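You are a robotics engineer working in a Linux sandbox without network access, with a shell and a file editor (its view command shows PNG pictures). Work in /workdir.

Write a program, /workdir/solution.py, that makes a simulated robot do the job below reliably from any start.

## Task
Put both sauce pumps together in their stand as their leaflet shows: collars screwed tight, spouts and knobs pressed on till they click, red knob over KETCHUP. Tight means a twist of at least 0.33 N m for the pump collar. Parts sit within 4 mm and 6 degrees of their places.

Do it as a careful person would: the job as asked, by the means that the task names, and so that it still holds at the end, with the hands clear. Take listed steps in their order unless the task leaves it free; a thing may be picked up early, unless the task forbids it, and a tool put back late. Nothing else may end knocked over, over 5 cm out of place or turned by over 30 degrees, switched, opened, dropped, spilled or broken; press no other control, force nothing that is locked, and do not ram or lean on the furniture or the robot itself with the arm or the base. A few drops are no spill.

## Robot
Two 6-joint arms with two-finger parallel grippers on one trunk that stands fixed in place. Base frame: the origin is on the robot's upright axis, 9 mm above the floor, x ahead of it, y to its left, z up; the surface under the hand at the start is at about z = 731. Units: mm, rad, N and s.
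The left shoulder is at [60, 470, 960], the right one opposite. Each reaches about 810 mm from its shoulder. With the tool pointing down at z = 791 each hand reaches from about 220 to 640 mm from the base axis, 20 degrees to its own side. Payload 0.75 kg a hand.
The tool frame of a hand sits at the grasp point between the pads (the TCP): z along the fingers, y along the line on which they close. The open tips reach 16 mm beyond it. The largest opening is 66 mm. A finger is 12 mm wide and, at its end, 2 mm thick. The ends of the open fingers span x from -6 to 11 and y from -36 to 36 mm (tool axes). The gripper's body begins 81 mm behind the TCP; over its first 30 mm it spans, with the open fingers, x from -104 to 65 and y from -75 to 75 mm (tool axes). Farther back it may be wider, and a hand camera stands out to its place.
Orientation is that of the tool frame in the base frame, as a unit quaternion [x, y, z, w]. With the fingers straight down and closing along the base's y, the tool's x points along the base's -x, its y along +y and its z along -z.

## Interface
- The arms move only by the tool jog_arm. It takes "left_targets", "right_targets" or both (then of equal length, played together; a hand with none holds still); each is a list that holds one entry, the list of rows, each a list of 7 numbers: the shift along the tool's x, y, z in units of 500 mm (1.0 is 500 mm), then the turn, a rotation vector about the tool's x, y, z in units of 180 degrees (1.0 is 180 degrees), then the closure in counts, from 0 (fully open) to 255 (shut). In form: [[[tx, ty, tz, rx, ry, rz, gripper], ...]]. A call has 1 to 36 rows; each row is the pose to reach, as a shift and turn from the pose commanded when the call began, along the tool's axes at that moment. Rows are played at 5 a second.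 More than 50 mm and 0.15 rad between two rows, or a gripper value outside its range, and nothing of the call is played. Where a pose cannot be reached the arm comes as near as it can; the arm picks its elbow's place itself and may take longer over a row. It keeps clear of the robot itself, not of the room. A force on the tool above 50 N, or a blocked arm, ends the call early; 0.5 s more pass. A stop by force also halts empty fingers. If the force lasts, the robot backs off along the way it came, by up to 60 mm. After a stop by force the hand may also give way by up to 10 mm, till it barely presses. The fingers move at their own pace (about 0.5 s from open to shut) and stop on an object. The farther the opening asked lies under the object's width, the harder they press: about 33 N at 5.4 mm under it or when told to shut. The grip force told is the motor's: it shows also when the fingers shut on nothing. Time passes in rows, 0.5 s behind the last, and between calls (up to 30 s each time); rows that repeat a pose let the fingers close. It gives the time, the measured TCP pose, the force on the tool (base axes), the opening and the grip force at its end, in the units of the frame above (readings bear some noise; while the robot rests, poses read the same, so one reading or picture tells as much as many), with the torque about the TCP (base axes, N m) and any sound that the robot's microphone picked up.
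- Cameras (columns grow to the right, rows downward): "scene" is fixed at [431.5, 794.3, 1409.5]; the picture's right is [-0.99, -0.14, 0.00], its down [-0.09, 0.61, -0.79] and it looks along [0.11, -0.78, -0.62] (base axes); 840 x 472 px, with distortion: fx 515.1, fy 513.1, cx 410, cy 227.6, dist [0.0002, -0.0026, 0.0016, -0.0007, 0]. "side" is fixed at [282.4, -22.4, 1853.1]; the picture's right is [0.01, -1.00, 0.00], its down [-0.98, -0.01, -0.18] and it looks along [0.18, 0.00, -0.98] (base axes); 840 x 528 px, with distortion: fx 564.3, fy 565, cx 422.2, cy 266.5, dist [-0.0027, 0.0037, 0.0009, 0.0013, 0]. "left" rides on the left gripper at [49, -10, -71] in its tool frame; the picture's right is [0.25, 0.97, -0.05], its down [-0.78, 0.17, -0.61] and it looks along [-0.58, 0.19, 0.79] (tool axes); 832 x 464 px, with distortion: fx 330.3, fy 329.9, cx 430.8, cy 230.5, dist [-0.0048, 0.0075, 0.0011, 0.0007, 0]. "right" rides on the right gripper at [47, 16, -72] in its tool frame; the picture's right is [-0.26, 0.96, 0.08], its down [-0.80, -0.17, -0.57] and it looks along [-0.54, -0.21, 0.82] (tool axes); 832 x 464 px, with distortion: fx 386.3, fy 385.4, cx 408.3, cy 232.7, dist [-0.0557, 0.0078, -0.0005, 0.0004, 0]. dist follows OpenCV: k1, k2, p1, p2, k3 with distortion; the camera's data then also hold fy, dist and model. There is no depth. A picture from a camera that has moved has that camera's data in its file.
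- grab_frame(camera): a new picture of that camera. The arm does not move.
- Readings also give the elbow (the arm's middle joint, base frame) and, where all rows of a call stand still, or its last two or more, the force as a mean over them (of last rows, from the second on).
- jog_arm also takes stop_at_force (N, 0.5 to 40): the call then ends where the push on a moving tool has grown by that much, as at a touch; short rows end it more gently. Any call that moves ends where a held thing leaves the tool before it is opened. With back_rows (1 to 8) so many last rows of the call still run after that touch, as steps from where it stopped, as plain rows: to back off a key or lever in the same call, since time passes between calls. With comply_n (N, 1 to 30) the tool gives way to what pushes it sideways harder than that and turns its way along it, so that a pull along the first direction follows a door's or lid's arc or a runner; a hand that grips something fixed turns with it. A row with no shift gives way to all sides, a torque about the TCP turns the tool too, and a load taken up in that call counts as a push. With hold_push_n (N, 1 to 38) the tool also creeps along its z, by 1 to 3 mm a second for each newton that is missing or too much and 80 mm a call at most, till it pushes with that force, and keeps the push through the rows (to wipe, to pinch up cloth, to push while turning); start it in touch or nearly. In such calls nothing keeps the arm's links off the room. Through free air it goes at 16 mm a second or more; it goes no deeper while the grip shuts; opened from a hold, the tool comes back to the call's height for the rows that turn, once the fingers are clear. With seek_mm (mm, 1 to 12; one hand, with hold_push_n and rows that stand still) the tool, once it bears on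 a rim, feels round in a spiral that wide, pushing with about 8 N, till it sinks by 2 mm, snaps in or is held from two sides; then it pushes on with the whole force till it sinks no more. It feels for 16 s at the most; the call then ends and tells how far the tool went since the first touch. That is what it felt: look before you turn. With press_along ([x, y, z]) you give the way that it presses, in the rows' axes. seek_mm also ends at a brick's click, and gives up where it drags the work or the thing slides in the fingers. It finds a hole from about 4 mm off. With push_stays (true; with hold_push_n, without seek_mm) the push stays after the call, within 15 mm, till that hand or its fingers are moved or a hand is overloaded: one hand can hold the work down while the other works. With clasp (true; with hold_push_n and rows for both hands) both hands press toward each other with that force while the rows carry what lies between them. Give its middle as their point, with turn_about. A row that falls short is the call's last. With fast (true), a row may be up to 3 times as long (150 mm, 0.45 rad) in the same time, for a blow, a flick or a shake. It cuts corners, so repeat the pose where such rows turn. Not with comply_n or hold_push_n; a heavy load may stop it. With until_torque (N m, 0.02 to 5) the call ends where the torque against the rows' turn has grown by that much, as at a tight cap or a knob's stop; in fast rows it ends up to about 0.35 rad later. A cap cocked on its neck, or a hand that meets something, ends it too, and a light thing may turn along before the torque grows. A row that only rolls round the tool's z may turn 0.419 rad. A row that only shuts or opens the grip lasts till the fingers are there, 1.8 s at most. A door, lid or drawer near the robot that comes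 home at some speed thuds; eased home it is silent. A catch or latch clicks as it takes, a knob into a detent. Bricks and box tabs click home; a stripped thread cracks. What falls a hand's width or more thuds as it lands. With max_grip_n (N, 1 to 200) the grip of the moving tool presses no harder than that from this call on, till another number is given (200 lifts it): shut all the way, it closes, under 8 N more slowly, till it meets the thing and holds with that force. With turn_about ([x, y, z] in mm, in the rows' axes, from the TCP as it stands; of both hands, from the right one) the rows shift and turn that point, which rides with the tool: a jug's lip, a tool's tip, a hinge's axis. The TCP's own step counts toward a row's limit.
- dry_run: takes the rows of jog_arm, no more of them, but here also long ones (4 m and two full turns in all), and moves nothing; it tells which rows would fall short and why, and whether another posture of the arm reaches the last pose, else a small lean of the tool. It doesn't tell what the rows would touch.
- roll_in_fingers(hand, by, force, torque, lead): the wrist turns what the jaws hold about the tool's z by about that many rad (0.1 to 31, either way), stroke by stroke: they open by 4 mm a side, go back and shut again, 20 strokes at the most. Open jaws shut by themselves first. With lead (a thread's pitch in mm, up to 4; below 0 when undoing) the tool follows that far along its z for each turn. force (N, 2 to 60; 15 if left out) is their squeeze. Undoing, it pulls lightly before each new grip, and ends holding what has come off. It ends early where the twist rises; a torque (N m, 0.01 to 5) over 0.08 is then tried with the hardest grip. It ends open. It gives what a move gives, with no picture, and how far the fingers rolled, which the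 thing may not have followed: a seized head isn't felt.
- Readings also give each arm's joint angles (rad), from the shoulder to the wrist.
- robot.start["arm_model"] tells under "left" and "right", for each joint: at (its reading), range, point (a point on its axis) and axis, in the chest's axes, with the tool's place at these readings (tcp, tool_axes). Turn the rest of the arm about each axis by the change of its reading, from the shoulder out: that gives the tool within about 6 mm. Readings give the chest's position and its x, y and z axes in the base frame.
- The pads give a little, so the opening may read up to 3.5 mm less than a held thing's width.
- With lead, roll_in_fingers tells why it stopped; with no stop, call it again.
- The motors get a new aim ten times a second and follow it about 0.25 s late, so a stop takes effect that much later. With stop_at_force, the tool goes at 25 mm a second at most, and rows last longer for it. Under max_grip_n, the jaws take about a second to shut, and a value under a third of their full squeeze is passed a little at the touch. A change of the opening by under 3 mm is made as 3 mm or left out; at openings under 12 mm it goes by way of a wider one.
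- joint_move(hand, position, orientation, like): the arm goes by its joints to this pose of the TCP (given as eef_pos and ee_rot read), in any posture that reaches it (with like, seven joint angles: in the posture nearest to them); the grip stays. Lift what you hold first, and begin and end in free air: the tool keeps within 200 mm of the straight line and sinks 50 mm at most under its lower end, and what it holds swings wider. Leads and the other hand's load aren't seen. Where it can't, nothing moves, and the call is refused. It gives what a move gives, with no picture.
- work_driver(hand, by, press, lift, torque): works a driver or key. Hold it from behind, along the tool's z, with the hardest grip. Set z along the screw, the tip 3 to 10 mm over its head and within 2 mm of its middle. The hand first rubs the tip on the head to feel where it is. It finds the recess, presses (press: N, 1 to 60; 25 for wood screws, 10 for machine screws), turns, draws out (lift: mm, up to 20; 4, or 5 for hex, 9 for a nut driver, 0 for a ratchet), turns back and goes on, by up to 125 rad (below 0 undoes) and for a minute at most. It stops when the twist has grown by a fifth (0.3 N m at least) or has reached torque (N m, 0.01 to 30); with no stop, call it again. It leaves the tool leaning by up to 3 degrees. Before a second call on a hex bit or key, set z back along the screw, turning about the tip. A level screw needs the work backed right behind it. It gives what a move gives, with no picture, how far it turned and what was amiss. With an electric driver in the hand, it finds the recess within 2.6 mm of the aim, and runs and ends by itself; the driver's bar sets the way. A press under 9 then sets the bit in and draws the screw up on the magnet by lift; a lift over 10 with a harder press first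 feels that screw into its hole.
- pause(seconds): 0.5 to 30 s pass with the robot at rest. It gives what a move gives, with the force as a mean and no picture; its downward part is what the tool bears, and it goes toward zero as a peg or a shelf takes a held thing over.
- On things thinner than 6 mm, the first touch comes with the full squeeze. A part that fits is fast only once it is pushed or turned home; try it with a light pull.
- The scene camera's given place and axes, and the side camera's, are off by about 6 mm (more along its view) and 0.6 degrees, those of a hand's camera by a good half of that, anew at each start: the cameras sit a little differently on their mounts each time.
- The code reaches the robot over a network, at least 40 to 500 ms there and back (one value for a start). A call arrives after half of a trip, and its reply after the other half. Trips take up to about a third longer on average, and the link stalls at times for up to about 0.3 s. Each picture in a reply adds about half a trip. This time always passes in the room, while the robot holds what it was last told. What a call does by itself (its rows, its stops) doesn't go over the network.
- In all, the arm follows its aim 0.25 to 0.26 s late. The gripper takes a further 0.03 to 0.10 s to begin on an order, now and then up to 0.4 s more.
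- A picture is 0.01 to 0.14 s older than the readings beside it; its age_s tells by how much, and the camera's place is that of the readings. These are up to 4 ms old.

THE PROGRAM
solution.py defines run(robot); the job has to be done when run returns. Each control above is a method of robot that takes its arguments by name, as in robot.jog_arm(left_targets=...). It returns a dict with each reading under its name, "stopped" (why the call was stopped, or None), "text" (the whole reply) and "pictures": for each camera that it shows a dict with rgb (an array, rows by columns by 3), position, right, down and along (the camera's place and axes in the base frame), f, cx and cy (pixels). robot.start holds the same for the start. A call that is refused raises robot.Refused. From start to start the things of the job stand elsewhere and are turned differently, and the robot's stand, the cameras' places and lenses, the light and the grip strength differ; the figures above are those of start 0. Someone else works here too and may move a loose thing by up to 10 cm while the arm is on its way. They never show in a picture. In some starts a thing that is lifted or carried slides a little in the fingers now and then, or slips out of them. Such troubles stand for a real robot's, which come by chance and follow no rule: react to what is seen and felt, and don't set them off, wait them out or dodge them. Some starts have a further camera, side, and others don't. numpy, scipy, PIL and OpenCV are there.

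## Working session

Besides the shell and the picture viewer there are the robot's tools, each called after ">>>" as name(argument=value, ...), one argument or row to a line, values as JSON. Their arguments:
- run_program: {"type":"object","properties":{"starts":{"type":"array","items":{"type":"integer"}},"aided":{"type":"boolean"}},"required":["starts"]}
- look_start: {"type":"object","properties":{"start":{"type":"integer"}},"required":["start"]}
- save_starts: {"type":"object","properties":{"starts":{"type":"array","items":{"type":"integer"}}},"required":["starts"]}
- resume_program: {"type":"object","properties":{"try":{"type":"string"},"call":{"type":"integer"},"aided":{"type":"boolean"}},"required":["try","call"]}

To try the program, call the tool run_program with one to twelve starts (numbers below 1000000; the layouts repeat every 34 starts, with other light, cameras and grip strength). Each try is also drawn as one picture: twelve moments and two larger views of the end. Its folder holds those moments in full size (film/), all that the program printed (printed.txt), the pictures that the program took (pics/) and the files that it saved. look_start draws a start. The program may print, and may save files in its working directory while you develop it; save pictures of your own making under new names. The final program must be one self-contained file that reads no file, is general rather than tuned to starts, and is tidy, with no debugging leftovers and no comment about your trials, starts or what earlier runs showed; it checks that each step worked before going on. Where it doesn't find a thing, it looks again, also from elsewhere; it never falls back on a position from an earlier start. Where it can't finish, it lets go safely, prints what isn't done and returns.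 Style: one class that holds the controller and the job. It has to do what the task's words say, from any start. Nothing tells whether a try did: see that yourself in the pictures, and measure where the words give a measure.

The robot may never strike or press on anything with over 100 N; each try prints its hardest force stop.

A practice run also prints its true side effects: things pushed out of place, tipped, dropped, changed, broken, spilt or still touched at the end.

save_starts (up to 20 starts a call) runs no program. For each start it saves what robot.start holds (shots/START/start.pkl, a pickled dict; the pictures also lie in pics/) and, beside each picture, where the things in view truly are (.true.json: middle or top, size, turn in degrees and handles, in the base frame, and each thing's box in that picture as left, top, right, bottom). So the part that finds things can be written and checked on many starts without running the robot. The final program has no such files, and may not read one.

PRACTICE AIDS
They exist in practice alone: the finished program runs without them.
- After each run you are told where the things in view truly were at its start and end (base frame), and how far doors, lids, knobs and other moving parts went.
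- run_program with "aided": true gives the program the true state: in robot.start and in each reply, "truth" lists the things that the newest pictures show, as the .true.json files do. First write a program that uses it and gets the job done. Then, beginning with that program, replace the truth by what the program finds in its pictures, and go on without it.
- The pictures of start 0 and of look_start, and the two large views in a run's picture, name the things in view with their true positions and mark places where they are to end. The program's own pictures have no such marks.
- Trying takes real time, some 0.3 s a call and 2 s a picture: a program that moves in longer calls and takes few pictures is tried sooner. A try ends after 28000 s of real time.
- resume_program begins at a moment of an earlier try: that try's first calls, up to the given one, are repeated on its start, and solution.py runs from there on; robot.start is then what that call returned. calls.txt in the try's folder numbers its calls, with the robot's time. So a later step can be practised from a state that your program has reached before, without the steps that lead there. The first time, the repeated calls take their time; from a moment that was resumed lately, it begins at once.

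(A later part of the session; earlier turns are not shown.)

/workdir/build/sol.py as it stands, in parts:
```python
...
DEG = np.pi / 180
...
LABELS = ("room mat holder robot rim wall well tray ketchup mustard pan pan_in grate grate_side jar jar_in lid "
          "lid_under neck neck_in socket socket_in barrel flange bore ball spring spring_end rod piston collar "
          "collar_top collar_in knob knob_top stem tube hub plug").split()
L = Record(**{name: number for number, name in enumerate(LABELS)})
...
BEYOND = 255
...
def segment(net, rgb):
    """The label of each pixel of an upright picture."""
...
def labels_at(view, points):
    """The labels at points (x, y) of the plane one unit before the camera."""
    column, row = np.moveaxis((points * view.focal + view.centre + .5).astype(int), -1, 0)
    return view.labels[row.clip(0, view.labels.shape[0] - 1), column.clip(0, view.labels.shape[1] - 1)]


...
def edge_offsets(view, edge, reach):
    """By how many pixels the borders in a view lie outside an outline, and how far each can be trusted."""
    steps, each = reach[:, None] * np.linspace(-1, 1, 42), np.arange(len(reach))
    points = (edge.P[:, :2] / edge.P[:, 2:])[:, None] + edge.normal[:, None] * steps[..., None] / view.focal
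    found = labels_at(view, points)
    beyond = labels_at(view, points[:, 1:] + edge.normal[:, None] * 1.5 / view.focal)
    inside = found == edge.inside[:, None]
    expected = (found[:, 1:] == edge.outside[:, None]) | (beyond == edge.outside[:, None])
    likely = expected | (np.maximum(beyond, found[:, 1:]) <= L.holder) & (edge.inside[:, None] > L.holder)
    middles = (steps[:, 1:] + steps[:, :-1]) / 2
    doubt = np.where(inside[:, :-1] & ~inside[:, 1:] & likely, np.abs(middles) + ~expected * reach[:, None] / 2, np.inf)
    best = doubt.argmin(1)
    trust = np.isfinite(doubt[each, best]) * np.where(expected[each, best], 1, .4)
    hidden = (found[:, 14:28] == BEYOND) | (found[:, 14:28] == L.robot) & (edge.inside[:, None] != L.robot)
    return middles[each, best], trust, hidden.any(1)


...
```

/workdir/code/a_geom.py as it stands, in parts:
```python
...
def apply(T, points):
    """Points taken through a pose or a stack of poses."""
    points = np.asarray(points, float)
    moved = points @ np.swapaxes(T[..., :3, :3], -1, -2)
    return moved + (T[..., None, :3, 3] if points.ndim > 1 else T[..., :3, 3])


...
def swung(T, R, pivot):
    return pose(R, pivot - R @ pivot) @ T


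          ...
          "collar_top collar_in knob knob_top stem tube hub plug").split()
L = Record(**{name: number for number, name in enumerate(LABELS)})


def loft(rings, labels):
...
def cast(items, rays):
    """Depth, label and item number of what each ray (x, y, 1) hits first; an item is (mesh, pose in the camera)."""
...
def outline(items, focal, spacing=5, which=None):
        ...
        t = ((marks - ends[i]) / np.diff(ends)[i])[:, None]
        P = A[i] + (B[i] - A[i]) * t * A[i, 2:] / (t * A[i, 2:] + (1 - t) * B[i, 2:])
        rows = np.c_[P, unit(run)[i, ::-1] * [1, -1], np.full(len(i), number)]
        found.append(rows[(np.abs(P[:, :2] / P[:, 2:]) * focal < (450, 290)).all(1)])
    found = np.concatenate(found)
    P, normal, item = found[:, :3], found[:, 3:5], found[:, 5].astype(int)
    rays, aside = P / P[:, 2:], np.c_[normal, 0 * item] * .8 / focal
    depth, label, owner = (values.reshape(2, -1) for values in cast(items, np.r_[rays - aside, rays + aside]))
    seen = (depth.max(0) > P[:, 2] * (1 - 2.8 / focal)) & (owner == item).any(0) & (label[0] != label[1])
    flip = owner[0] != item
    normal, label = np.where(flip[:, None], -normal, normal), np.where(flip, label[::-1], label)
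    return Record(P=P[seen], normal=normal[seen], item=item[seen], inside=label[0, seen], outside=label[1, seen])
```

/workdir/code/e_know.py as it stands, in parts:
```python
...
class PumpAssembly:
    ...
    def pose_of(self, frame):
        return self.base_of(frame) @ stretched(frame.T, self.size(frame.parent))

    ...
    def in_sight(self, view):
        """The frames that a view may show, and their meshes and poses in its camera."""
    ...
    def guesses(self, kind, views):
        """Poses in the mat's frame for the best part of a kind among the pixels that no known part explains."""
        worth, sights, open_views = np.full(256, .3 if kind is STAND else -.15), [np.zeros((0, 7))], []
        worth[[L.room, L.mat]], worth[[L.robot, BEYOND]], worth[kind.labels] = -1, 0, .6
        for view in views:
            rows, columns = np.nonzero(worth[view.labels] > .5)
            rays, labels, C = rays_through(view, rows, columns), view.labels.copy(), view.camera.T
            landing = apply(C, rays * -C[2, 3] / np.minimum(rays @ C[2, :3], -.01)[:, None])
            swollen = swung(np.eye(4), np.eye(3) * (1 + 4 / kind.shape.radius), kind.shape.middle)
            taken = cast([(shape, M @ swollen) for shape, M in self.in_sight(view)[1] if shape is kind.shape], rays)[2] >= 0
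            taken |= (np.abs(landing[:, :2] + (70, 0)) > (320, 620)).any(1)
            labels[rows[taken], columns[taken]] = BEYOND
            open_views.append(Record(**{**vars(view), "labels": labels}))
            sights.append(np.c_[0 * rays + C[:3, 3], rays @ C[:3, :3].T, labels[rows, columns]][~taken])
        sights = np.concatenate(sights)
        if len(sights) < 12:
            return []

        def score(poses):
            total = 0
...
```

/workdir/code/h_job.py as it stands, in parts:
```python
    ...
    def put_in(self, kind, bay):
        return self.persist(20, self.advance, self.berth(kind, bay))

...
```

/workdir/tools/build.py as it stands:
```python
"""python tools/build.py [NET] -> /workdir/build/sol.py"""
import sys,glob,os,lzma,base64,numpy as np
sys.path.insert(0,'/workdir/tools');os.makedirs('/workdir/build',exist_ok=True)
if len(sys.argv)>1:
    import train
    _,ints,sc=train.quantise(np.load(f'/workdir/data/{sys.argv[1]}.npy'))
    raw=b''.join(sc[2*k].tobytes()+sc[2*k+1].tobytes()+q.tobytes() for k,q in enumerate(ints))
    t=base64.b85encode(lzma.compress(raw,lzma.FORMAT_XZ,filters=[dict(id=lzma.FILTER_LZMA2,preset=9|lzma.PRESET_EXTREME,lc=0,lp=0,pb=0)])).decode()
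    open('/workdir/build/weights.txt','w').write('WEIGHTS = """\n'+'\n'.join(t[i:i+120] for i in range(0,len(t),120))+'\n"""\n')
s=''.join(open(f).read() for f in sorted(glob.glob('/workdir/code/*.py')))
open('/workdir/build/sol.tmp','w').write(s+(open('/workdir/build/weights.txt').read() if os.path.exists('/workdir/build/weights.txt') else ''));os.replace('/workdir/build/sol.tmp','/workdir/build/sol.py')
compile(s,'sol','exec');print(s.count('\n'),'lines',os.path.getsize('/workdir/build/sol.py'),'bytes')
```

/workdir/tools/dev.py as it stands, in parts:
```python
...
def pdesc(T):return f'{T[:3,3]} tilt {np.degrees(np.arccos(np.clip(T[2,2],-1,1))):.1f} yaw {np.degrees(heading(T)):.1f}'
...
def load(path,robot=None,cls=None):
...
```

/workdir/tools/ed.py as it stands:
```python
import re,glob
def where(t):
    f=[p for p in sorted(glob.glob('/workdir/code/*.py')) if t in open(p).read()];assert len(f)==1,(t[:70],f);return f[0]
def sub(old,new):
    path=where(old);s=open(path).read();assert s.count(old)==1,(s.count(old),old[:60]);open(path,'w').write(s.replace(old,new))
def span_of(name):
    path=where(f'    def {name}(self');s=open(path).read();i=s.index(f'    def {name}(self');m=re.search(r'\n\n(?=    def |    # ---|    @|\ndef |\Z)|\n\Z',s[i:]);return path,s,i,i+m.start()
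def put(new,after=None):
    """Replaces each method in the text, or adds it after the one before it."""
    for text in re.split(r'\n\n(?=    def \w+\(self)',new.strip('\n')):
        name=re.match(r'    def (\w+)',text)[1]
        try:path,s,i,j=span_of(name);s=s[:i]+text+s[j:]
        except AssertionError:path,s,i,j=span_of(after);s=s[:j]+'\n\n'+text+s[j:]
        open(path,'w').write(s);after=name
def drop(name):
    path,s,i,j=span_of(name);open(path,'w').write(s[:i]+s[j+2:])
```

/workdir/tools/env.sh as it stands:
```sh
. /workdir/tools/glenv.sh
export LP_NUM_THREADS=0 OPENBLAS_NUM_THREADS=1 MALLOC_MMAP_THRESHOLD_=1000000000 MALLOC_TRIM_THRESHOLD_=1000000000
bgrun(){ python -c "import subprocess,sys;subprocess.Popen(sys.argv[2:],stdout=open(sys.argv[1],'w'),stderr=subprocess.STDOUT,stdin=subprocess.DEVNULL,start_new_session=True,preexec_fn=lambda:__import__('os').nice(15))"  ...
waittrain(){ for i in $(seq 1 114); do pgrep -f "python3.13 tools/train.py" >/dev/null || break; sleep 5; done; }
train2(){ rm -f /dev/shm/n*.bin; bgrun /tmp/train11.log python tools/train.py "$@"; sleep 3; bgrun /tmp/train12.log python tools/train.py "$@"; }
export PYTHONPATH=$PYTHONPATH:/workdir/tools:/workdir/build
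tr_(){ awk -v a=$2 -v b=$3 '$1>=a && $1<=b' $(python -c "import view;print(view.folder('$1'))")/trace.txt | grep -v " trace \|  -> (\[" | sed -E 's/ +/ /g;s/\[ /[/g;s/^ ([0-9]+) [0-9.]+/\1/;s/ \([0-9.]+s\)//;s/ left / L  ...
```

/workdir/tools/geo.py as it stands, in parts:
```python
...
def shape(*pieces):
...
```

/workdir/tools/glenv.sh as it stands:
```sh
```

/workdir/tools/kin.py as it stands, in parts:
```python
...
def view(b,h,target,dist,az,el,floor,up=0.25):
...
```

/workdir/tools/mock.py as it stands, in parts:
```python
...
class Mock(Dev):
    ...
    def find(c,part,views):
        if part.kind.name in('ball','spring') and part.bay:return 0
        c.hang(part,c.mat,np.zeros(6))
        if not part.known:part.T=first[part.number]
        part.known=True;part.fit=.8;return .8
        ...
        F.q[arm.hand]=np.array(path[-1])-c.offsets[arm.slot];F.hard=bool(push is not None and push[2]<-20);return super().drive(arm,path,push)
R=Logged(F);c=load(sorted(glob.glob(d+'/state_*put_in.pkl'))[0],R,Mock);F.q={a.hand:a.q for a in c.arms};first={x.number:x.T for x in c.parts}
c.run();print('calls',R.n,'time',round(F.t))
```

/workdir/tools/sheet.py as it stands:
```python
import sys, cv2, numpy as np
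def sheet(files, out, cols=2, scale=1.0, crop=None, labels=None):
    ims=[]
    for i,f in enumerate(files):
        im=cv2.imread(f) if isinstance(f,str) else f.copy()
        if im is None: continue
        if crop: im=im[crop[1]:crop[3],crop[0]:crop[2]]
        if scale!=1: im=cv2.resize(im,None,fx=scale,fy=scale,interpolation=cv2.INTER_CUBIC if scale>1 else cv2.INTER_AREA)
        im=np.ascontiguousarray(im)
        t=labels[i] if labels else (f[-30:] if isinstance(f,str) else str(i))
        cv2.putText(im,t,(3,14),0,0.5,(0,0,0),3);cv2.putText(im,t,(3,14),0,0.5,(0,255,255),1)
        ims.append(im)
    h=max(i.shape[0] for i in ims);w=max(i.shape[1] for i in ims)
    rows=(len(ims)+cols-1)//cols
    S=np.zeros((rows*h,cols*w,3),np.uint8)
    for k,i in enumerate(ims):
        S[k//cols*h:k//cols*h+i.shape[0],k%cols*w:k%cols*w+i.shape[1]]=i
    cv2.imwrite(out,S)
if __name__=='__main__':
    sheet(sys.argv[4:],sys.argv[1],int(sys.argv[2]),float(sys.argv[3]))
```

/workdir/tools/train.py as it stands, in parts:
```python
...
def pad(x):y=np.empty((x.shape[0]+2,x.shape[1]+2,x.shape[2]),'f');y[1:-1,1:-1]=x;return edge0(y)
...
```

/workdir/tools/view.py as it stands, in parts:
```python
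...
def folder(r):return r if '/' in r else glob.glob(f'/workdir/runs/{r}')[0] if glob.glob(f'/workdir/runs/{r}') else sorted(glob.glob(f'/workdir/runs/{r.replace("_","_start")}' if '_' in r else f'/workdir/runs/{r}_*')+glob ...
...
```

```bash
cd /workdir && cat tools/train.py; tail -5 /tmp/train11.log | cut -c1-700
```

```text
"""python tools/train.py NAME STEPS LR REALSHARE [INIT] ; start several for more cores (shared weights)."""
import sys,os,glob,time,pickle,numpy as np,cv2
from scipy.linalg.blas import sgemm
from scipy.sparse import csr_matrix
sys.path.insert(0,'/workdir/src');from a_geom import LABELS,L
cv2.setNumThreads(1)
CH=[32,48,64,64,64];K=len(LABELS)
SH=[(48,32),(288,32)]
for a,b in zip(CH,CH[1:]):SH+=[(4*a,b),(9*b,b),(9*b,b)]
for a,b in zip(CH[::-1],CH[-2::-1]):SH+=[(a,b),(9*b,b)]
SH+=[(32,K)];NP=sum((a+1)*b for a,b in SH)
def views(f):
    o=0;W=[]
    for a,b in SH:m=f[o:o+(a+1)*b].reshape(a+1,b);W.append((m[:-1],m[-1]));o+=m.size
    return W
def edge0(y):y[0]=0;y[-1]=0;y[:,0]=0;y[:,-1]=0;return y
def pad(x):y=np.empty((x.shape[0]+2,x.shape[1]+2,x.shape[2]),'f');y[1:-1,1:-1]=x;return edge0(y)
def conv(x,W,y):
    h,w,c=x.shape;X=x.reshape(-1,c);Yf=y.reshape(h*w,-1)[w+1:-w-1];B=990000//(c*c)//16*16;Wt=[k.T for k in W.reshape(9,c,-1)]
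    for o in range(0,len(Yf),B):
        t=Yf[o:o+B].T;n=t.shape[1]
        for k in range(9):s=o+k//3*w+k%3;sgemm(1.,Wt[k],X[s:s+n].T,1.,t,0,0,1)
    return edge0(y)
def convb(x,W,g,G,dx):
    h,w,c=x.shape;X=x.reshape(-1,c);gf=g.reshape(h*w,-1)[w+1:-w-1];B=990000//(c*c)//16*16;Gt=[k.T for k in G[0].reshape(9,c,-1)]
    for o in range(0,len(gf),B):
        t=gf[o:o+B].T;n=t.shape[1]
        for k in range(9):s=o+k//3*w+k%3;sgemm(1.,t,X[s:s+n].T,1.,Gt[k],0,1,1)
    G[1][:]+=np.ones(len(gf),'f')@gf
    return conv(g,np.ascontiguousarray(W.reshape(9,c,-1)[::-1].transpose(0,2,1)),dx)
def full(x,b):y=np.empty_like(x);y.reshape(len(x),-1)[:]=np.tile(b,x.shape[1]);return y
def relu(x):return np.maximum(x,0,out=x)
MIX=np.array([[1.4,8,0],[1.4,-8,-8],[1.4,0,8]],'f')
def prep(rgb):return cv2.transform(cv2.LUT(rgb,(np.sqrt(np.arange(256)/255)-.62).astype('f')),MIX.T)
def upb(g):
    """adjoint of bilinear doubling; g is padded"""
    g=g.copy();g[0]=g[1];g[-1]=g[-2];g[:,0]=g[:,1];g[:,-1]=g[:,-2];a=g[1:-2:2]+g[2:-1:2];a*=3;a+=g[:-3:2];a+=g[3::2];b=a[:,1:-2:2]+a[:,2:-1:2];b*=3;b+=a[:,:-3:2];b+=a[:,3::2];b*=1/16;return b
def forward(W,rgb):
    x=pad(prep(rgb));h,w=rgb.shape[0]//2,rgb.shape[1]//2
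    c0=np.lib.stride_tricks.as_strided(x,(h,w,4,12),(x.strides[0]*2,24,x.strides[0],4)).reshape(-1,48);a0=pad(relu(c0@W[0][0]+W[0][1]).reshape(h,w,-1));e=[relu(conv(a0,W[1][0],full(a0,W[1][1])))];D=[];Up=[];i=2
    for l in range(4):
        h//=2;w//=2;c=e[-1][1:-1,1:-1].reshape(h,2,w,-1).transpose(0,2,1,3).reshape(h*w,-1);a=pad(relu(c@W[i][0]+W[i][1]).reshape(h,w,-1));b=relu(conv(a,W[i+1][0],full(a,W[i+1][1])));e.append(relu(conv(b,W[i+2][0],a+W[i+2][1])));D.append((c,a,b));i+=3
    x=e[4]
    for l in(3,2,1,0):
        c=x[1:-1,1:-1].reshape(h*w,-1);a=e[l].copy();a[1:-1,1:-1]+=cv2.resize((c@W[i][0]+W[i][1]).reshape(h,w,-1),(2*w,2*h));relu(a);h*=2;w*=2;x=conv(a,W[i+1][0],a+W[i+1][1])
        if l:relu(x)
        Up.append((c,a,x));i+=2
    return x,(c0,a0,e,D,Up)
def backward(W,G,g,tape):
    c0,a0,e,D,Up=tape;i=len(W)-1;ge=[]
    def lin(i,c,g):G[i][0][:]+=c.T@g;G[i][1][:]+=np.ones(len(g),'f')@g
    for l in range(4):
        i-=2;c,a,x=Up[3-l]
        if l:g*=x>0
        g=convb(a,W[i+1][0],g,G[i+1],g.copy());g*=a>0;ge.append(g);u=upb(g);uf=u.reshape(len(c),-1);lin(i,c,uf);g=pad((uf@W[i][0].T).reshape(*u.shape[:2],-1))
    for l in(3,2,1,0):
        i-=3;c,a,b=D[l];g*=e[l+1]>0;gb=convb(b,W[i+2][0],g,G[i+2],np.zeros_like(b));gb*=b>0;g=convb(a,W[i+1][0],gb,G[i+1],g);g*=a>0;h,w=a.shape[0]-2,a.shape[1]-2;gf=g[1:-1,1:-1].reshape(h*w,-1);lin(i,c,gf)
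        g=ge[l];g[1:-1,1:-1]+=(gf@W[i][0].T).reshape(h,w,2,-1).transpose(0,2,1,3).reshape(2*h,2*w,-1)
    g*=e[0]>0;g=convb(a0,W[1][0],g,G[1],np.zeros_like(a0));g*=a0>0;lin(0,c0,g[1:-1,1:-1].reshape(len(c0),-1))
def logits(W,rgb):
    h,w=rgb.shape[:2];x=forward(W,np.pad(rgb,((0,-h%32),(0,-w%32),(0,0)),'edge'))[0][1:h//2+1,1:w//2+1];return x@W[-1][0]+W[-1][1]
IMP=np.ones(256,'f')*1.6;IMP[[L.room,L.mat,L.robot]]=.45;IMP[[L.holder,L.wall,L.well,L.ketchup,L.mustard]]=.9;IMP[[L.ball,L.socket,L.socket_in,L.plug,L.piston,L.rod,L.collar_in,L.stem,L.hub,L.bore,L.spring_end,L.flange]]=2.6
def augment(rgb,r,m=1):
    U,G=r.uniform,r.normal;v=(np.arange(256)[:,None]/255)*np.exp(G(0,.035,3)+G(0,.03)*np.array([1,-1,1])+np.clip(G(0,.15),-.45,.25));k=U(.7,.95);v=np.where(v>k,k+(1-k)*np.tanh((v-k)/(1-k)),v)**np.exp(G(0,.1));b=U(-.04,.04)
    x=cv2.LUT(rgb,((v*(U(.94,1)-b)+b)*255).astype('f')[:,None]);s=U(.8,1.2);x=cv2.transform(x,np.eye(3)*s+(1-s)/3);t=.3+.85*U(0,1)**(1/m**2);x=cv2.GaussianBlur(x,(0,0),t)
    o=r.integers(0,256,2);n=NOISE[r.integers(3)][o[0]:o[0]+x.shape[0],o[1]:o[1]+x.shape[1]];x=cv2.scaleAdd(n,U(0,2.1)**2*m,x)
    if r.random()<.7*m:a=U(0,m);x=cv2.addWeighted(x,1+a,cv2.GaussianBlur(x,(0,0),U(.9,1.6)),-a,0)
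    return cv2.convertScaleAbs(relu(x))
def sample(lab,r,n=3072):
    k=np.ones((3,3),'u1');hi=cv2.dilate(lab,k);imp=cv2.LUT(lab,IMP);b=((hi!=cv2.erode(lab,k))&(hi<255))*cv2.dilate(imp,k)**1.3
    s=cv2.resize(b+imp**2*.012,None,fx=.25,fy=.25,interpolation=cv2.INTER_AREA);w=cv2.GaussianBlur(s,(0,0),.7)+cv2.GaussianBlur(s,(0,0),3)*.4+.008;c=np.cumsum(w.ravel());j=np.searchsorted(c,(np.arange(n)+r.random())/(n+1)*c[-1])
    y=j//w.shape[1]*4+r.integers(0,4,n);x=j%w.shape[1]*4+r.integers(0,4,n);ok=lab[y,x]<255;return y[ok],x[ok],min(1.6,(w.mean()/.12)**.6)
def one(W,G,rgb,lab,r):
    y,x,wt=sample(lab*(lab!=254),r)
    if len(y)<50:return 0,0
    f,tape=forward(W,rgb);h,w,c=f.shape;fy=np.clip(y/2+.75,1,h-2.001);fx=np.clip(x/2+.75,1,w-2.001);iy,ix=fy.astype(int),fx.astype(int);fy-=iy;fx-=ix;i=iy*w+ix;n=len(i)
    S=csr_matrix((np.c_[(1-fy)*(1-fx),(1-fy)*fx,fy*(1-fx),fy*fx].astype('f').ravel(),np.c_[i,i+1,i+w,i+w+1].ravel(),np.arange(n+1)*4),(n,h*w));p=S@f.reshape(-1,c);z=p@W[-1][0]+W[-1][1];z-=z.max(1)[:,None];np.maximum(z,-22,out=z);np.exp(z,out=z);z/=z.sum(1)[:,None];t=lab[y,x];t=np.where(t==254,L.robot*(z[:,L.robot]>z[:,0]),t);pt=z[np.arange(n),t]
    if G is not None:
        z-=.0002/K;z[np.arange(n),t]-=.9998;z*=np.float32(wt/3072);G[-1][0][:]+=p.T@z;G[-1][1][:]+=z.sum(0);backward(W,G,edge0((S.T@(z@W[-1][0].T)).reshape(h,w,c)),tape)
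    return -np.log(pt).mean()*wt,wt
def ortho(M):
    M=M/(np.linalg.norm(M)+1e-12)
    for _ in range(5):A=M.T@M;M=3.4445*M+M@(-4.775*A+2.0315*A@A)
    return M
def quantise(f,step=.2):
    o=f.copy();ints=[];scales=[]
    for w,b in views(o):
        s=np.float16(np.sqrt((w**2).mean(0))*step*min(1,(w.size/30000)**.5)*(1.15 if w.size>3e4 else .9)+1e-4);s=np.maximum(s,np.float16(np.abs(w).max(0)/120));q=np.round(w/s);w[:]=q*s;b[:]=np.float16(b);ints.append(q.astype('i1'));scales+=[s,np.float16(b)]
    return o,ints,scales
_n=np.random.default_rng(0).normal(0,1,(680,680,4)).astype('f');_n=_n[...,:3]*.6+_n[...,3:]*.8;NOISE=[_n,cv2.GaussianBlur(_n,(0,0),.55)*1.7,cv2.GaussianBlur(_n,(0,0),.9)*2.4]
def fetch(fs,r):
    with open(fs[r.integers(len(fs))],'rb') as f:n=(os.fstat(f.fileno()).st_size-128)//262144;a=np.frombuffer(os.pread(f.fileno(),262144,128+262144*int(r.integers(n))),'u1').reshape(256,256,4)
    if r.random()<.5:a=a[:,::-1]
    if r.random()<.04:a=np.rot90(a,r.integers(4))
    return augment(np.ascontiguousarray(a[...,:3]),r),np.ascontiguousarray(a[...,3])
def index():
    I=sum((pickle.load(open(f,'rb')) for f in glob.glob('/workdir/data/real/*.idx')),[]);w=np.array([i[2] for i in I])**.7;return I,np.cumsum(w/max(w.sum(),1e-9))
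def fetch_real(ix,r):
    f,cs,_=ix[0][np.searchsorted(ix[1],r.random()*.99999)]
    try:a=np.load(f,mmap_mode='r')
    except Exception:return fetch_real(ix,r)
    H,Wd=a.shape[:2];h,w=[(256,256),(256,256),(224,320),(320,416)][r.integers(4)];c=cs[r.integers(len(cs))]+r.normal(0,25,2);u=r.random()
    if u<.45:
        x,y=np.clip(c-[w/2,h/2],0,[Wd-w,H-h]).astype(int);a=a[y:y+h,x:x+w];rgb,lab=a[...,:3],a[...,3]
    else:
        s=np.exp(r.normal(0,.16));c=np.clip(c,np.array([w,h])*.42/s,[Wd-w*.42/s,H-h*.42/s]);A=cv2.getRotationMatrix2D(tuple(c),r.normal(0,14),s);A[:,2]+=np.array([w,h])/2-c
        rgb=cv2.warpAffine(a,A,(w,h),flags=cv2.INTER_CUBIC,borderMode=cv2.BORDER_REPLICATE)[...,:3];lab=cv2.warpAffine(a,A,(w,h),flags=cv2.INTER_NEAREST,borderValue=(255,)*4)[...,3]
    if r.random()<.5:rgb,lab=rgb[:,::-1],lab[:,::-1]
    if r.random()<.02+.4*f.endswith('side.npy'):k=r.integers(4);rgb,lab=np.rot90(rgb,k),np.rot90(lab,k)
    return augment(np.ascontiguousarray(rgb),r,.6),np.ascontiguousarray(lab)
if __name__=='__main__':
    name,steps,lr,share=sys.argv[1],int(sys.argv[2]),float(sys.argv[3]),float(sys.argv[4]);r=np.random.default_rng();path=f'/dev/shm/{name}.bin';new=not os.path.exists(path);M=np.asarray(np.memmap(path,'f','w+' if new else 'r+',shape=(3*NP+1,)));P,M1,M2=M[:-1].reshape(3,-1)
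    if new:
        for k,(w,b) in enumerate(views(P)):w[:]=r.normal(0,(2/len(w))**.5*(.4 if k in(4,7,10,13) or k>13 else 1),w.shape)
        if len(sys.argv)>5:P[:]=np.load(sys.argv[5])
    acc=np.zeros((2,2));t0=time.time();done=0
    while M[-1]<steps:
        if done%50==0:fs=[glob.glob('/workdir/data/syn_*.npy'),index()]
        u=M[-1]/steps;g=np.zeros(NP,'f');G=views(g);W=views(quantise(P)[0] if share and u>.85 else P.copy())
        for b in range(8):k=int(r.random()<share);acc[k]+=one(W,G,*(fetch,fetch_real)[k](fs[k],r),r)
        n=np.linalg.norm(g)
        if not np.isfinite(n):continue
        g/=n;M[-1]+=1;s=int(M[-1]);e=np.float32(lr*min(s/150,1,(1-u)/.7+.003));M1*=.92;M1+=.08*g;M2*=.995;M2+=.005*g*g+1e-20;ad=views(M1/(np.sqrt(M2/np.float32(1-.995**s))+1e-7))
        for k,((w,b),(m,_),(a,ab)) in enumerate(zip(views(P),views(M1*.92+.08*g),ad)):
            w*=1-e*.03;w-=e*(a*1.5 if k==len(SH)-1 else ortho(m)*np.float32(3.2*max(1,w.shape[1]/len(w))**.5));b-=e*ab
        done+=1
        if done%250==0:print(s,(acc[:,0]/(acc[:,1]+1e-9)).round(4),round(time.time()-t0),flush=True);acc*=0;np.save(f'/workdir/data/{name}.npy',P)
    np.save(f'/workdir/data/{name}.npy',P)
5004 [0.9052 0.5477] 890
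5504 [0.8886 0.5436] 968
6003 [0.7997 0.4786] 1048
6502 [0.8691 0.4684] 1128
6996 [0.7921 0.4705] 1213
```

```bash
cd /workdir && . tools/env.sh && cat > tools/tfind.py <<'EOF'
"""python tools/tfind.py RUN.. [v=kind] [n=repeats]: repeats the survey's search with the built net"""
import dev,view,sys
from dev import *
def fresh(run):
    c=load(sorted(glob.glob(view.folder(run)+'/state_*put_in.pkl'))[0])
    for v in c.views:
        C=c.pose_of(v.camera);q=round(np.arctan2(C[2,0],-C[2,1])/(90*DEG));l=np.rot90(segment(c.net,np.rot90(v.rgb,q)),-q);v.labels=np.pad(np.where(l==L.mustard,L.ketchup,l)[3:-3,3:-3],3,constant_values=BEYOND)
    return c
if __name__=='__main__':
  o=dict(a.split('=') for a in sys.argv[1:] if '=' in a)
  for run in [a for a in sys.argv[1:] if '=' not in a]:
    c=fresh(run)
    for rep in range(int(o.get('n',1))):
        t=time.process_time()
        for p in c.parts[1:]:p.known=False
        for p in c.parts[1:]:
            if p.kind.name==o.get('v'):
                for T in c.guesses(p.kind,c.views):print('  guess',pdesc(T))
            c.find(p,c.views)
        print(run,f'{time.process_time()-t:.0f}s mean {np.mean([p.fit for p in c.parts[1:]]):.2f}',*[f"{p.kind.name[:3]}:{p.fit:.2f}{apply(p.T,p.kind.shape.middle).astype(int).tolist()}t{np.degrees(np.arccos(p.T[2,2].clip(-1,1))):.0f}".replace(' ','') for p in c.parts[1:] if p.fit<float(o.get('lim',.58)) or p.kind.name==o.get('v')],flush=True)
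EOF
cat > /tmp/e.py <<'EOF'
from ed import *
sub('''L = Record(**{name: number for number, name in enumerate(LABELS)})
''','''L = Record(**{name: number for number, name in enumerate(LABELS)})
ALIKE = np.where(np.isin(np.arange(256), [L.tube, L.hub, L.plug]), L.rod, np.arange(256))
''')
sub('''    seen = (depth.max(0)''','''    label = ALIKE[label]
    seen = (depth.max(0)''')
sub('''    found = labels_at(view, points)
    beyond = labels_at(view, points[:, 1:] + edge.normal[:, None] * 1.5 / view.focal)''','''    found = ALIKE[labels_at(view, points)]
    beyond = ALIKE[labels_at(view, points[:, 1:] + edge.normal[:, None] * 1.5 / view.focal)]''')
sub('''worth[[L.robot, BEYOND]], worth[kind.labels] = -1, 0, .6''','''worth[[L.robot, BEYOND]], worth[np.isin(ALIKE, ALIKE[kind.labels])] = -1, 0, .6''')
sub('''            swollen = swung(np.eye(4), np.eye(3) * (1 + 4 / kind.shape.radius), kind.shape.middle)
            taken = cast([(shape, M @ swollen) for shape, M in self.in_sight(view)[1] if shape is kind.shape], rays)[2] >= 0
            taken |= (np.abs(landing[:, :2] + (70, 0)) > (320, 620)).any(1)
''','''            taken = np.zeros_like(labels)
            taken[rows, columns] = cast([item for item in self.in_sight(view)[1] if worth[item[0].labels].max() > .5], rays)[1]
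            taken = cv2.dilate(taken, np.ones((9, 9)))[rows, columns] > 0
            taken |= (np.abs(landing[:, :2] + (70, 0)) > (320, 620)).any(1)
''')
EOF
python /tmp/e.py && python tools/build.py && (python tools/tfind.py 018_3 v=jar n=2 018_4 > /tmp/d0.txt & python tools/tfind.py 018_7 018_20 n=2; wait; cat /tmp/d0.txt)
```

```text
1756 lines 426302 bytes
018_7 9s mean 0.64 spo:0.49[-29,-407,5]t97 spo:0.00[-29,-407,5]t96 plu:0.47[-13,-134,36]t0 spr:0.00[0,0,24]t0 bal:0.50[-112,-407,7]t0
018_7 10s mean 0.64 spo:0.49[-29,-407,5]t97 spo:0.00[-29,-407,5]t96 plu:0.48[-13,-134,36]t0 spr:0.00[0,0,24]t0 bal:0.49[-112,-407,7]t0
018_20 8s mean 0.74 spr:0.57[-163,-99,24]t0
018_20 9s mean 0.74 spo:0.57[-42,-375,28]t2 spr:0.56[-163,-99,24]t0
  guess [ 64.8 177.5   4.3] tilt 6.2 yaw 178.2
  guess [ 64.4 221.5  49.2] tilt 88.8 yaw 98.1
  guess [ 69.8 175.7  -0.4] tilt 2.6 yaw 94.7
  guess [  79.2 -195.2   -1.1] tilt 8.0 yaw -6.8
  guess [  62.5 -238.8   41.8] tilt 90.0 yaw -100.1
  guess [  75.2 -239.4   41.8] tilt 92.9 yaw 175.1
018_3 9s mean 0.71 jar:0.76[64,177,46]t0 jar:0.71[69,-193,46]t0 spo:0.47[-31,-396,4]t88 plu:0.58[-34,-261,36]t0 plu:0.54[-227,64,0]t94
  guess [ 75.4 224.7  44.5] tilt 87.4 yaw 86.4
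  guess [ 76.3 180.2  -5.4] tilt 1.1 yaw 171.1
  guess [ 69.2 223.4  38.3] tilt 87.5 yaw 1.3
  guess [  70.2 -193.6    2.3] tilt 1.2 yaw 172.7
  guess [  62.5 -237.6   45.7] tilt 89.8 yaw -99.7
  guess [  66.8 -238.6   42.4] tilt 89.6 yaw 169.0
018_3 10s mean 0.69 jar:0.39[65,181,48]t3 jar:0.71[69,-193,46]t0 spo:0.48[-31,-396,4]t88 plu:0.53[-227,64,0]t94
  guess [ 66.3 212.7   0.9] tilt 4.5 yaw 32.3
  guess [ 44.5 255.1  40.1] tilt 85.7 yaw 126.5
  guess [ 39.7 253.2  43.7] tilt 88.3 yaw 31.7
  guess [  78.5 -215.8   -1.6] tilt 6.1 yaw 162.0
  guess [  88.7 -222.2   -9. ] tilt 5.5 yaw -14.3
  guess [  38.6 -202.    40.9] tilt 88.0 yaw 159.9
018_4 9s mean 0.75 jar:0.84[64,215,46]t0 jar:0.77[79,-218,46]t0 bal:0.54[1,-227,8]t0
  guess [ 63.8 213.5   2.1] tilt 3.4 yaw 34.0
  guess [ 39.3 250.   39.5] tilt 87.3 yaw 37.7
  guess [ 70.6 212.9   0.9] tilt 5.1 yaw 122.4
  guess [  84.  -218.9   -0.8] tilt 0.9 yaw 159.7
  guess [  34.8 -202.5   48.3] tilt 86.4 yaw 158.3
  guess [  69.2 -260.2   37.9] tilt 88.9 yaw 164.4
018_4 9s mean 0.76 jar:0.83[64,215,46]t0 jar:0.75[79,-218,46]t0 bal:0.55[1,-226,8]t0
```

```bash
cd /workdir && . tools/env.sh && python tools/view.py 018_7 3-4,11-13 mode=rl zoom=503,363,754 r=70 px=200 cols=8 && cp v/a.png v/b.png && python tools/view.py 018_7 4,17-22 mode=rl zoom=663,-424,751 r=70 px=200 cols=8 && python -c "
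import cv2,numpy as np;cv2.imwrite('v/a.png',np.vstack([cv2.imread('v/b.png'),cv2.imread('v/a.png')]))"
```

```text
(no output)
```

View /workdir/v/a.png

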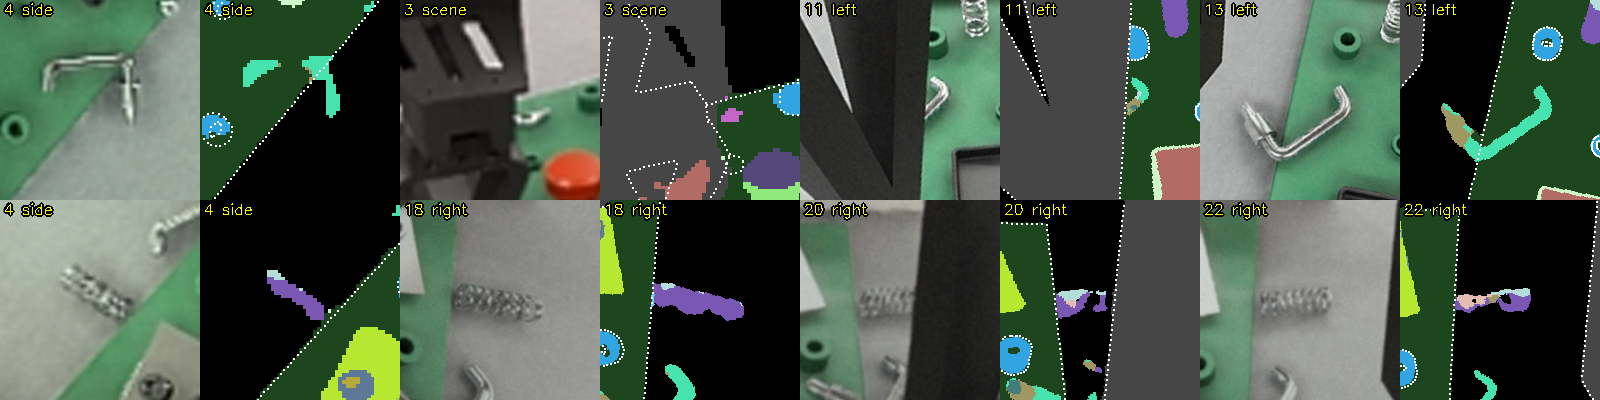

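```bash
cd /workdir && wc -c tools/synth.py tools/render.py && cat tools/synth.py; ls -l --time-style=full-iso data/syn_11_{0,1,2}.npy data/n?.npy | awk '{print $7,$9}'
```

```text
10295 tools/synth.py
17489 tools/render.py
27784 total
import sys,time,pickle;sys.path.insert(0,'/workdir/tools')
from render import *
cv2.setNumThreads(1)
rng=np.random.default_rng(int(sys.argv[1]) if len(sys.argv)>1 else 0);Un=rng.uniform;G=rng.normal;P=lambda p:rng.random()<p
def lighting(look):
    az=Un(0,6.28,5);el=np.r_[Un(.6,1.35,2),Un(.25,1,3)];look.ld=np.c_[np.cos(az)*np.cos(el),np.sin(az)*np.cos(el),np.sin(el),Un(.04,.13,5)**2]
    k=Un(.3,1,5)*[1.5,1.3,1,1,1];a=Un(.25,.5);look.lc=(k/(k@np.sin(el))*(1-a))[:,None]*np.exp(G(0,.03,(5,3)));look.amb=a*np.array([1,.97,.88])*np.exp(G(0,.03,3))
    look.envk=a*Un(2.2,4);look.envrot=.5+(G(0,.05) if P(.5) else Un(0,1));look.bgk=Un(.5,1.2);look.env=rng.integers(3);look.seed=Un(0,1,3);look.cloud=Un(.05,.7);look.gloss=Un(.04,.085)
def materials():
    m=np.ones((16,4));j=lambda s,t=.03:np.exp(G(0,s)+G(0,t,3))
    m[TABLE]=*(np.array([.56,.56,.56])*j(.12) if P(.93) else Un(.15,.6)*j(0,.3)),Un(.4,.7);m[MAT]=*(np.array([.033,.17,.088])*j(.2,.13)),Un(.4,.6);m[ROBOT]=*(.03*j(.3)),Un(.38,.6);m[PLAT]=*(.05*j(.3)),.5
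    s=np.array([.72,.71,.67])*j(.08,.015);m[STEEL]=*s,Un(.25,.42);m[CHROME]=*s,Un(.2,.38);m[BLACK]=*(.02*j(.3,.05)),Un(.35,.55);m[WHITE]=*(np.array([.8,.79,.72])*j(.06,.02)),Un(.3,.55)
    m[KNOB]=*(np.array([.62,.025,.02])*j(.12,.15)),Un(.3,.5);m[YELLOW]=*(np.array([.8,.5,.02])*j(.08,.08)),Un(.3,.5);m[LABK]=*j(.1,.07),.55;m[LABM]=*j(.1,.07),.55;m[LEAF1]=m[LEAF2]=*(1.05*j(.1,.02)),.7;m[CARD]=*(np.array([.62,.6,.54])*j(.1)),.7
    return m
HOME=dict(pan=(-135,230),grate=(-135,-230),jar=(75,180),lid=(75,305),barrel=(-19.7,175.2),ball=(-81.8,325.4),spring=(-19.7,305.3),plunger=(-19.7,240.3),collar=(-75,180),knob=(-75,250),spout=(-11.6,375.5))
PZ={}
def seat(k,s):
    if k in('pan','grate'):return pose(about(Z,G(0,.008)),(TRAY_X+G(0,.8),G(0,1.5),6.1 if k=='pan' else 9.2))
    z=dict(jar=6.1,lid=92.1,barrel=31.7,ball=37,spring=Un(45,62),plunger=PZ[s],collar=103.8+(Un(0,9) if P(.4) else 0),knob=PZ[s]+Un(50,60),spout=100.3+(Un(0,6) if P(.2) else 0))[k]
    return pose(about(Z,G(0,.015)),(dict(jar=0,lid=0,spout=SOCKET_X).get(k,NECK_X),s*BAY_Y,z))
def rest(k,xy,odd=True):
    R=np.eye(3)
    if k=='spout':R=about(X,rng.choice([-1,1])*(np.pi/2+Un(-.05,.25)))@about(Z,G(0,.12))
    elif odd and P(.2 if k not in('jar','lid','pan','grate') else .05):R=about(Y,np.pi if P(.3) or k in('lid','pan','grate') else np.pi/2-(.44 if k=='knob' else -.07 if k=='plunger' else 0))
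    elif odd and P(.12):R=about(Y,G(0,.2))
    T=pose(about(Z,G(0,.25) if k in('pan','grate') and P(.8) else Un(0,6.28))@R);T[:2,3]=xy-apply(T,MESHES[k].middle)[:2];T[2,3]=-apply(T,MESHES[k].V)[:,2].min()-8.2*(xy[0]<-195 or abs(xy[1])>425);return T
def foot(k,T):
    V=apply(T,MESHES[k].V)[:,:2];return cv2.convexHull(V.astype('f'))
GRIP=dict(barrel=[(90,35),(70,27.4)],ball=[(8,16)],spring=[(42,19.5),(30,19.5)],plunger=[(62,11.8),(45,11.8)],collar=[(15,48.5)],knob=[(21,42)])
def grasp(k,T,side):
    """tool pose and width"""
    hd=-side*Un(-.3,1.4);tl=Un(0,1.2);a=np.array([np.sin(tl)*np.cos(hd),np.sin(tl)*np.sin(hd),-np.cos(tl)]);R=T[:3,:3]
    if k in GRIP or k=='lid':
        if k=='lid':c,w=((NECK_X,0,18),37.5) if P(.8) else ((SOCKET_X,0,16),20.8)
        else:z,w=GRIP[k][rng.integers(len(GRIP[k]))];c=(0,0,z)
        y=np.cross(R[:,2] if k!='ball' else Z,a+.01*X)
    else:
        sg=rng.choice([-1,1]);o=dict(pan=[((0,G(0,30),9),53,X),((sg*25,G(0,30),10),3,X)],grate=[((0,G(0,30),13),43,X),((0,13*rng.integers(-2,3),14),7,Y)],jar=[((sg*49,G(0,15),80),2.4,X),((G(0,15),sg*44,80),2.4,Y)],
            spout=[((0,0,25),17,Y),((-Un(10,45),0,52),9.3,Y),((-Un(15,45),0,52),9.3,Z),((0,0,25),17,X),((0,0,25),17,about(Z,Un(0,6))@X)])[k];c,w,y=o[rng.integers(len(o))];y=R@y
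    y=unit(y);a=unit(a-y*(a@y));x=np.cross(y,a)
    if (x@[np.cos(hd),np.sin(hd),1]>0)!=P(.15):x,y=-x,-y
    return pose(np.c_[x,y,a],apply(T,c)-a*Un(2,13)-x*G(3,2)),w
def mount(side):
    al=unit(np.array([-.59,side*.13,.79])+G(0,.05,3));r=unit(np.cross(np.cross(al,Y+side*G(.2,.08)*X),al));return pose(np.c_[r,np.cross(al,r),al],np.array([50,-side*14,-71])+G(0,[4,4,2.5]))
def aim(eye,at,roll=0):
    a=unit(at-eye);r=unit(np.cross(a,Z+1e-3*X));return pose(np.c_[r,np.cross(a,r),a]@about(Z,roll),eye)
def arm(T,w,M,side,base,k):
    sh=base+[0,470*side,0];wr=apply(T,(0,0,-200*k));q,ok=joints(sh,T);up,fo,_,_=links(sh,q);fo=shifted(fo,wr-apply(fo,300*X));S=scaled(T,k)
    return [('finger',S@F,0) for F in finger_poses(w)]+[('palm',S,0),('cam',S@M,0),('forearm',fo,0),('upper arm',up,0)]
ORDER=[('pan',1),('grate',-1)]+[(k,s) for k in 'jar lid barrel ball spring plunger collar knob spout'.split() for s in(1,-1)]
def scene():
    PZ[1]=Un(88,114);PZ[-1]=PZ[1]+G(0,2);k_=Un(1,1.08);base=np.array([-Un(500,590),G(0,50),Un(200,230)]);lx=Un(158,178);I=np.eye(4);fl=rng.choice([-1,1])
    items=[(n,I,0) for n in FIXED]+[('table',pose(about(Z,G(0,.04)),(G(10,20),G(0,40),0)),0),('platform',pose(about(Z,G(0,.04)),base+[140,0,-130]),0),('leaf1',pose(about(Y,.52),(lx,Un(5,35),-7)),0),('leaf2',pose(about(Y,.52),(lx,-Un(5,35),-7)),0),('foot',pose(at=(lx,0,0)),0)]
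    order=[(k,s if k in('pan','grate') else s*fl) for k,s in ORDER];stage=0 if P(.12) else rng.integers(0,21);parts=[]
    used=[foot('stand',I)];held=[foot(f'holder{n}',I) for n in range(10)];off={s:np.r_[G(0,1,2),0] for s in(1,-1)};ky=rng.choice([-1,1])
    for n,(k,s) in enumerate(order):
        if n<stage:T=shifted(seat(k,s),off[s]*(n>1))
        else:
            h=np.array(HOME[k])*[1,1 if n<2 else s]
            if k in('barrel','ball','spring','plunger','spout') and P(.25):T=pose(about(Z,Un(0,6.28)),(*h,3.5*(k=='ball')))
            else:
                for t in range(60):
                    xy=h+G(0,12+t,2) if P(.5) or k in('jar','lid') and P(.7) else np.array([Un(-260,60),Un(-440,440)]);T=rest(k,xy);f=foot(k,T)
                    if f[:,0,0].max()<155 and all(cv2.intersectConvexConvex(f,u)[0]<1 for u in used+held):break
            used.append(foot(k,T))
        parts.append([k,T,int(k=='knob' and s==(-1 if n<stage else ky))])
    n=min(stage,19) if P(.8) else rng.integers(min(stage,19),20);k,s=order[n];side=s if P(.8) else -s;T=parts[n][1];mode=rng.choice(['pick','lift','place','done'],p=[.33,.17,.4,.1])
    if n>stage:mode='pick'
    if mode in('place','done') and stage<20:T=shifted(seat(k,s),off[s])
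    if mode=='place':
        up=dict(jar=80,barrel=85,ball=90,spring=75,plunger=20,collar=Un(0,75),knob=15,spout=14).get(k,5);T=nudged(T,np.r_[G(0,.05,3),G(0,4,2),up+abs(G(0,18))] if P(.75) else np.r_[G(0,.01,3),0,0,Un(0,up)])
    if mode=='lift':T=nudged(T,np.r_[G(0,.1 if P(.6) else .8,3),G(0,10,2),Un(50,160)] if P(.75) else np.zeros(6))
    parts[n][1]=T
    for t in range(12):
        H,w=grasp(k,T,side)
        if apply(H,MESHES['palm'].V)[:,2].min()>5:break
    w/=k_;focus=apply(T,MESHES[k].middle)
    if mode in('pick','done'):w=66 if P(.6) else min(66,w+Un(8,30));u=Un(0,1)**1.3;H=nudged(H@pose(at=-Z*u*150),G(0,1,6)*np.r_[[.15]*3,[30]*3]*u+[0,0,0,0,0,u*40])
    M=mount(side);hand=arm(H,w,M,side,base,k_);C=scaled(scaled(H,k_)@M,1/k_);cams=[('own',C@pose(turn(G(0,.06,3)),np.r_[G(0,4,2),Un(0,4)]*(j>0)),Un(295,435)) for j in range(3)]
    M2=mount(-side);az=side*Un(.1,1.9);el=Un(.05,1.3);d=Un(130,330);at=focus if mode!='place' else T[:3,3];eye=at-d*np.array([np.cos(az)*np.cos(el),np.sin(az)*np.cos(el),-np.sin(el)]);eye[2]=max(eye[2],Un(110,170))
    C2=aim(eye,at,np.pi+G(0,.6))@pose(turn([Un(-.1,.45),G(0,.15),0]));hand+=arm(C2@inverse(pose(M2[:3,:3],M2[:3,3]*k_)),66,M2,-side,base,k_);cams+=[('other',C2@pose(turn(G(0,.1,3)),np.r_[G(0,4,2),Un(0,4)]),Un(295,435)) for j in range(2)]
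    near=[apply(t,MESHES[kk].middle) for kk,t,_ in parts];near=[p for p in near if norm(p-focus)<170]
    for _ in range(2):
        at=near[rng.integers(len(near))];az=G(0,.9);el=Un(.35,1.5);cams.append(('free',aim(at-Un(130,480)*np.array([np.cos(az)*np.cos(el),np.sin(az)*np.cos(el),-np.sin(el)]),at,G(0,.5))@pose(turn([G(0,.2),G(0,.35),0])),Un(295,435)))
    far=[]
    if P(.4):far=[('far',aim(np.array([-150,Un(700,900)*(1 if P(.8) else -1),660])+G(0,[120,50,60]),np.array([-60,0,0.])+G(0,50,3),G(0,.05)),Un(470,600)),('far',aim(np.array([-300,0,1100])+G(0,[90,80,80]),np.array([-100,0,0.])+G(0,20,3),G(0,.05)),Un(500,640))]
    if far:far.append(far[rng.integers(2)])
    return items+[tuple(p) for p in parts]+hand,parts,focus,T,cams,far
def tone(a):
    a=np.maximum(a,0)*np.float32(np.exp(G(.3,.25))*np.clip(.2/(a[::8,::8].mean()+.01),.5,2.5)**Un(0,.6));p=np.float32(Un(2,4));a=a/(1+a**p)**(1/p);return (a**np.float32(1/2.2)*255+.5).astype('u1')
def upright(C,jit=0):return int(np.round((np.arctan2(C[2,0],-C[2,1])+jit)/(np.pi/2)))%4
def crops(size=256):
    items,parts,focus,T,cams,far=scene();look=Record(mats=materials());out=[];mid=np.array([apply(t,MESHES[k].middle) for k,t,_ in parts])
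    for group,centre,cell in((cams,focus,2.6),(far,np.array([-60.,0,0]),6.)):
        if group:voxels(items,look.mats,centre,cell)
        for j,(kind,C,f) in enumerate(group):
            c=apply(inverse(C),np.r_[[focus,T[:3,3]],mid]);u=c[:,:2]/c[:,2:]*f;ok=np.flatnonzero((c[:,2]>20)&(np.abs(u)<[430,250]).all(1))
            if kind!='far' and j in(0,3) and j//3 in ok:at=u[j//3]+G(0,35,2)
            elif len(ok) and P(.78):w=1/c[ok,2];at=u[rng.choice(ok,p=w/w.sum())]+G(0,55,2)
            else:at=Un(-1,1,2)*[400,220]
            at=np.clip(at,[-416+size/2-20,-232+size/2-30],[416-size/2+20,232-size/2+30]);cx,cy=size/2-at;lab=labels(items,C,f,cx,cy)
            top=np.bincount(lab.ravel()).max()/lab.size
            if top>.97 or top>.8 and P(.7) or (lab==L.robot).mean()>Un(.5,.95):continue
            lighting(look);k=upright(C,G(0,.12));out.append((np.rot90(tone(colour(items,look,C,f,cx,cy)),k),np.rot90(lab,k)))
    return out
if __name__=='__main__':
    setup(256,256)
    if len(sys.argv)<3:
        from sheet import sheet
        crops();t=time.time();o=[]
        while len(o)<42:o+=crops()
        print((time.time()-t)/len(o));sheet([a[...,::-1] for a,b in o[:42]],'v/a.png',7)
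    else:
        for b in range(int(sys.argv[2])):
            o=[]
            while len(o)<1000:o+=crops()
            np.save(f'/workdir/data/tmp{sys.argv[1]}.npy',np.array([np.dstack(x) for x in o[:1000]]));import os;os.rename(f'/workdir/data/tmp{sys.argv[1]}.npy',f'/workdir/data/syn_{sys.argv[1]}_{b}.npy')
12:10:55.009234749 data/n1.npy
12:48:23.036511903 data/n2.npy
15:13:49.443066970 data/n3.npy
10:29:39.285232772 data/syn_11_0.npy
10:31:40.608488973 data/syn_11_1.npy
10:33:34.203472632 data/syn_11_2.npy
```

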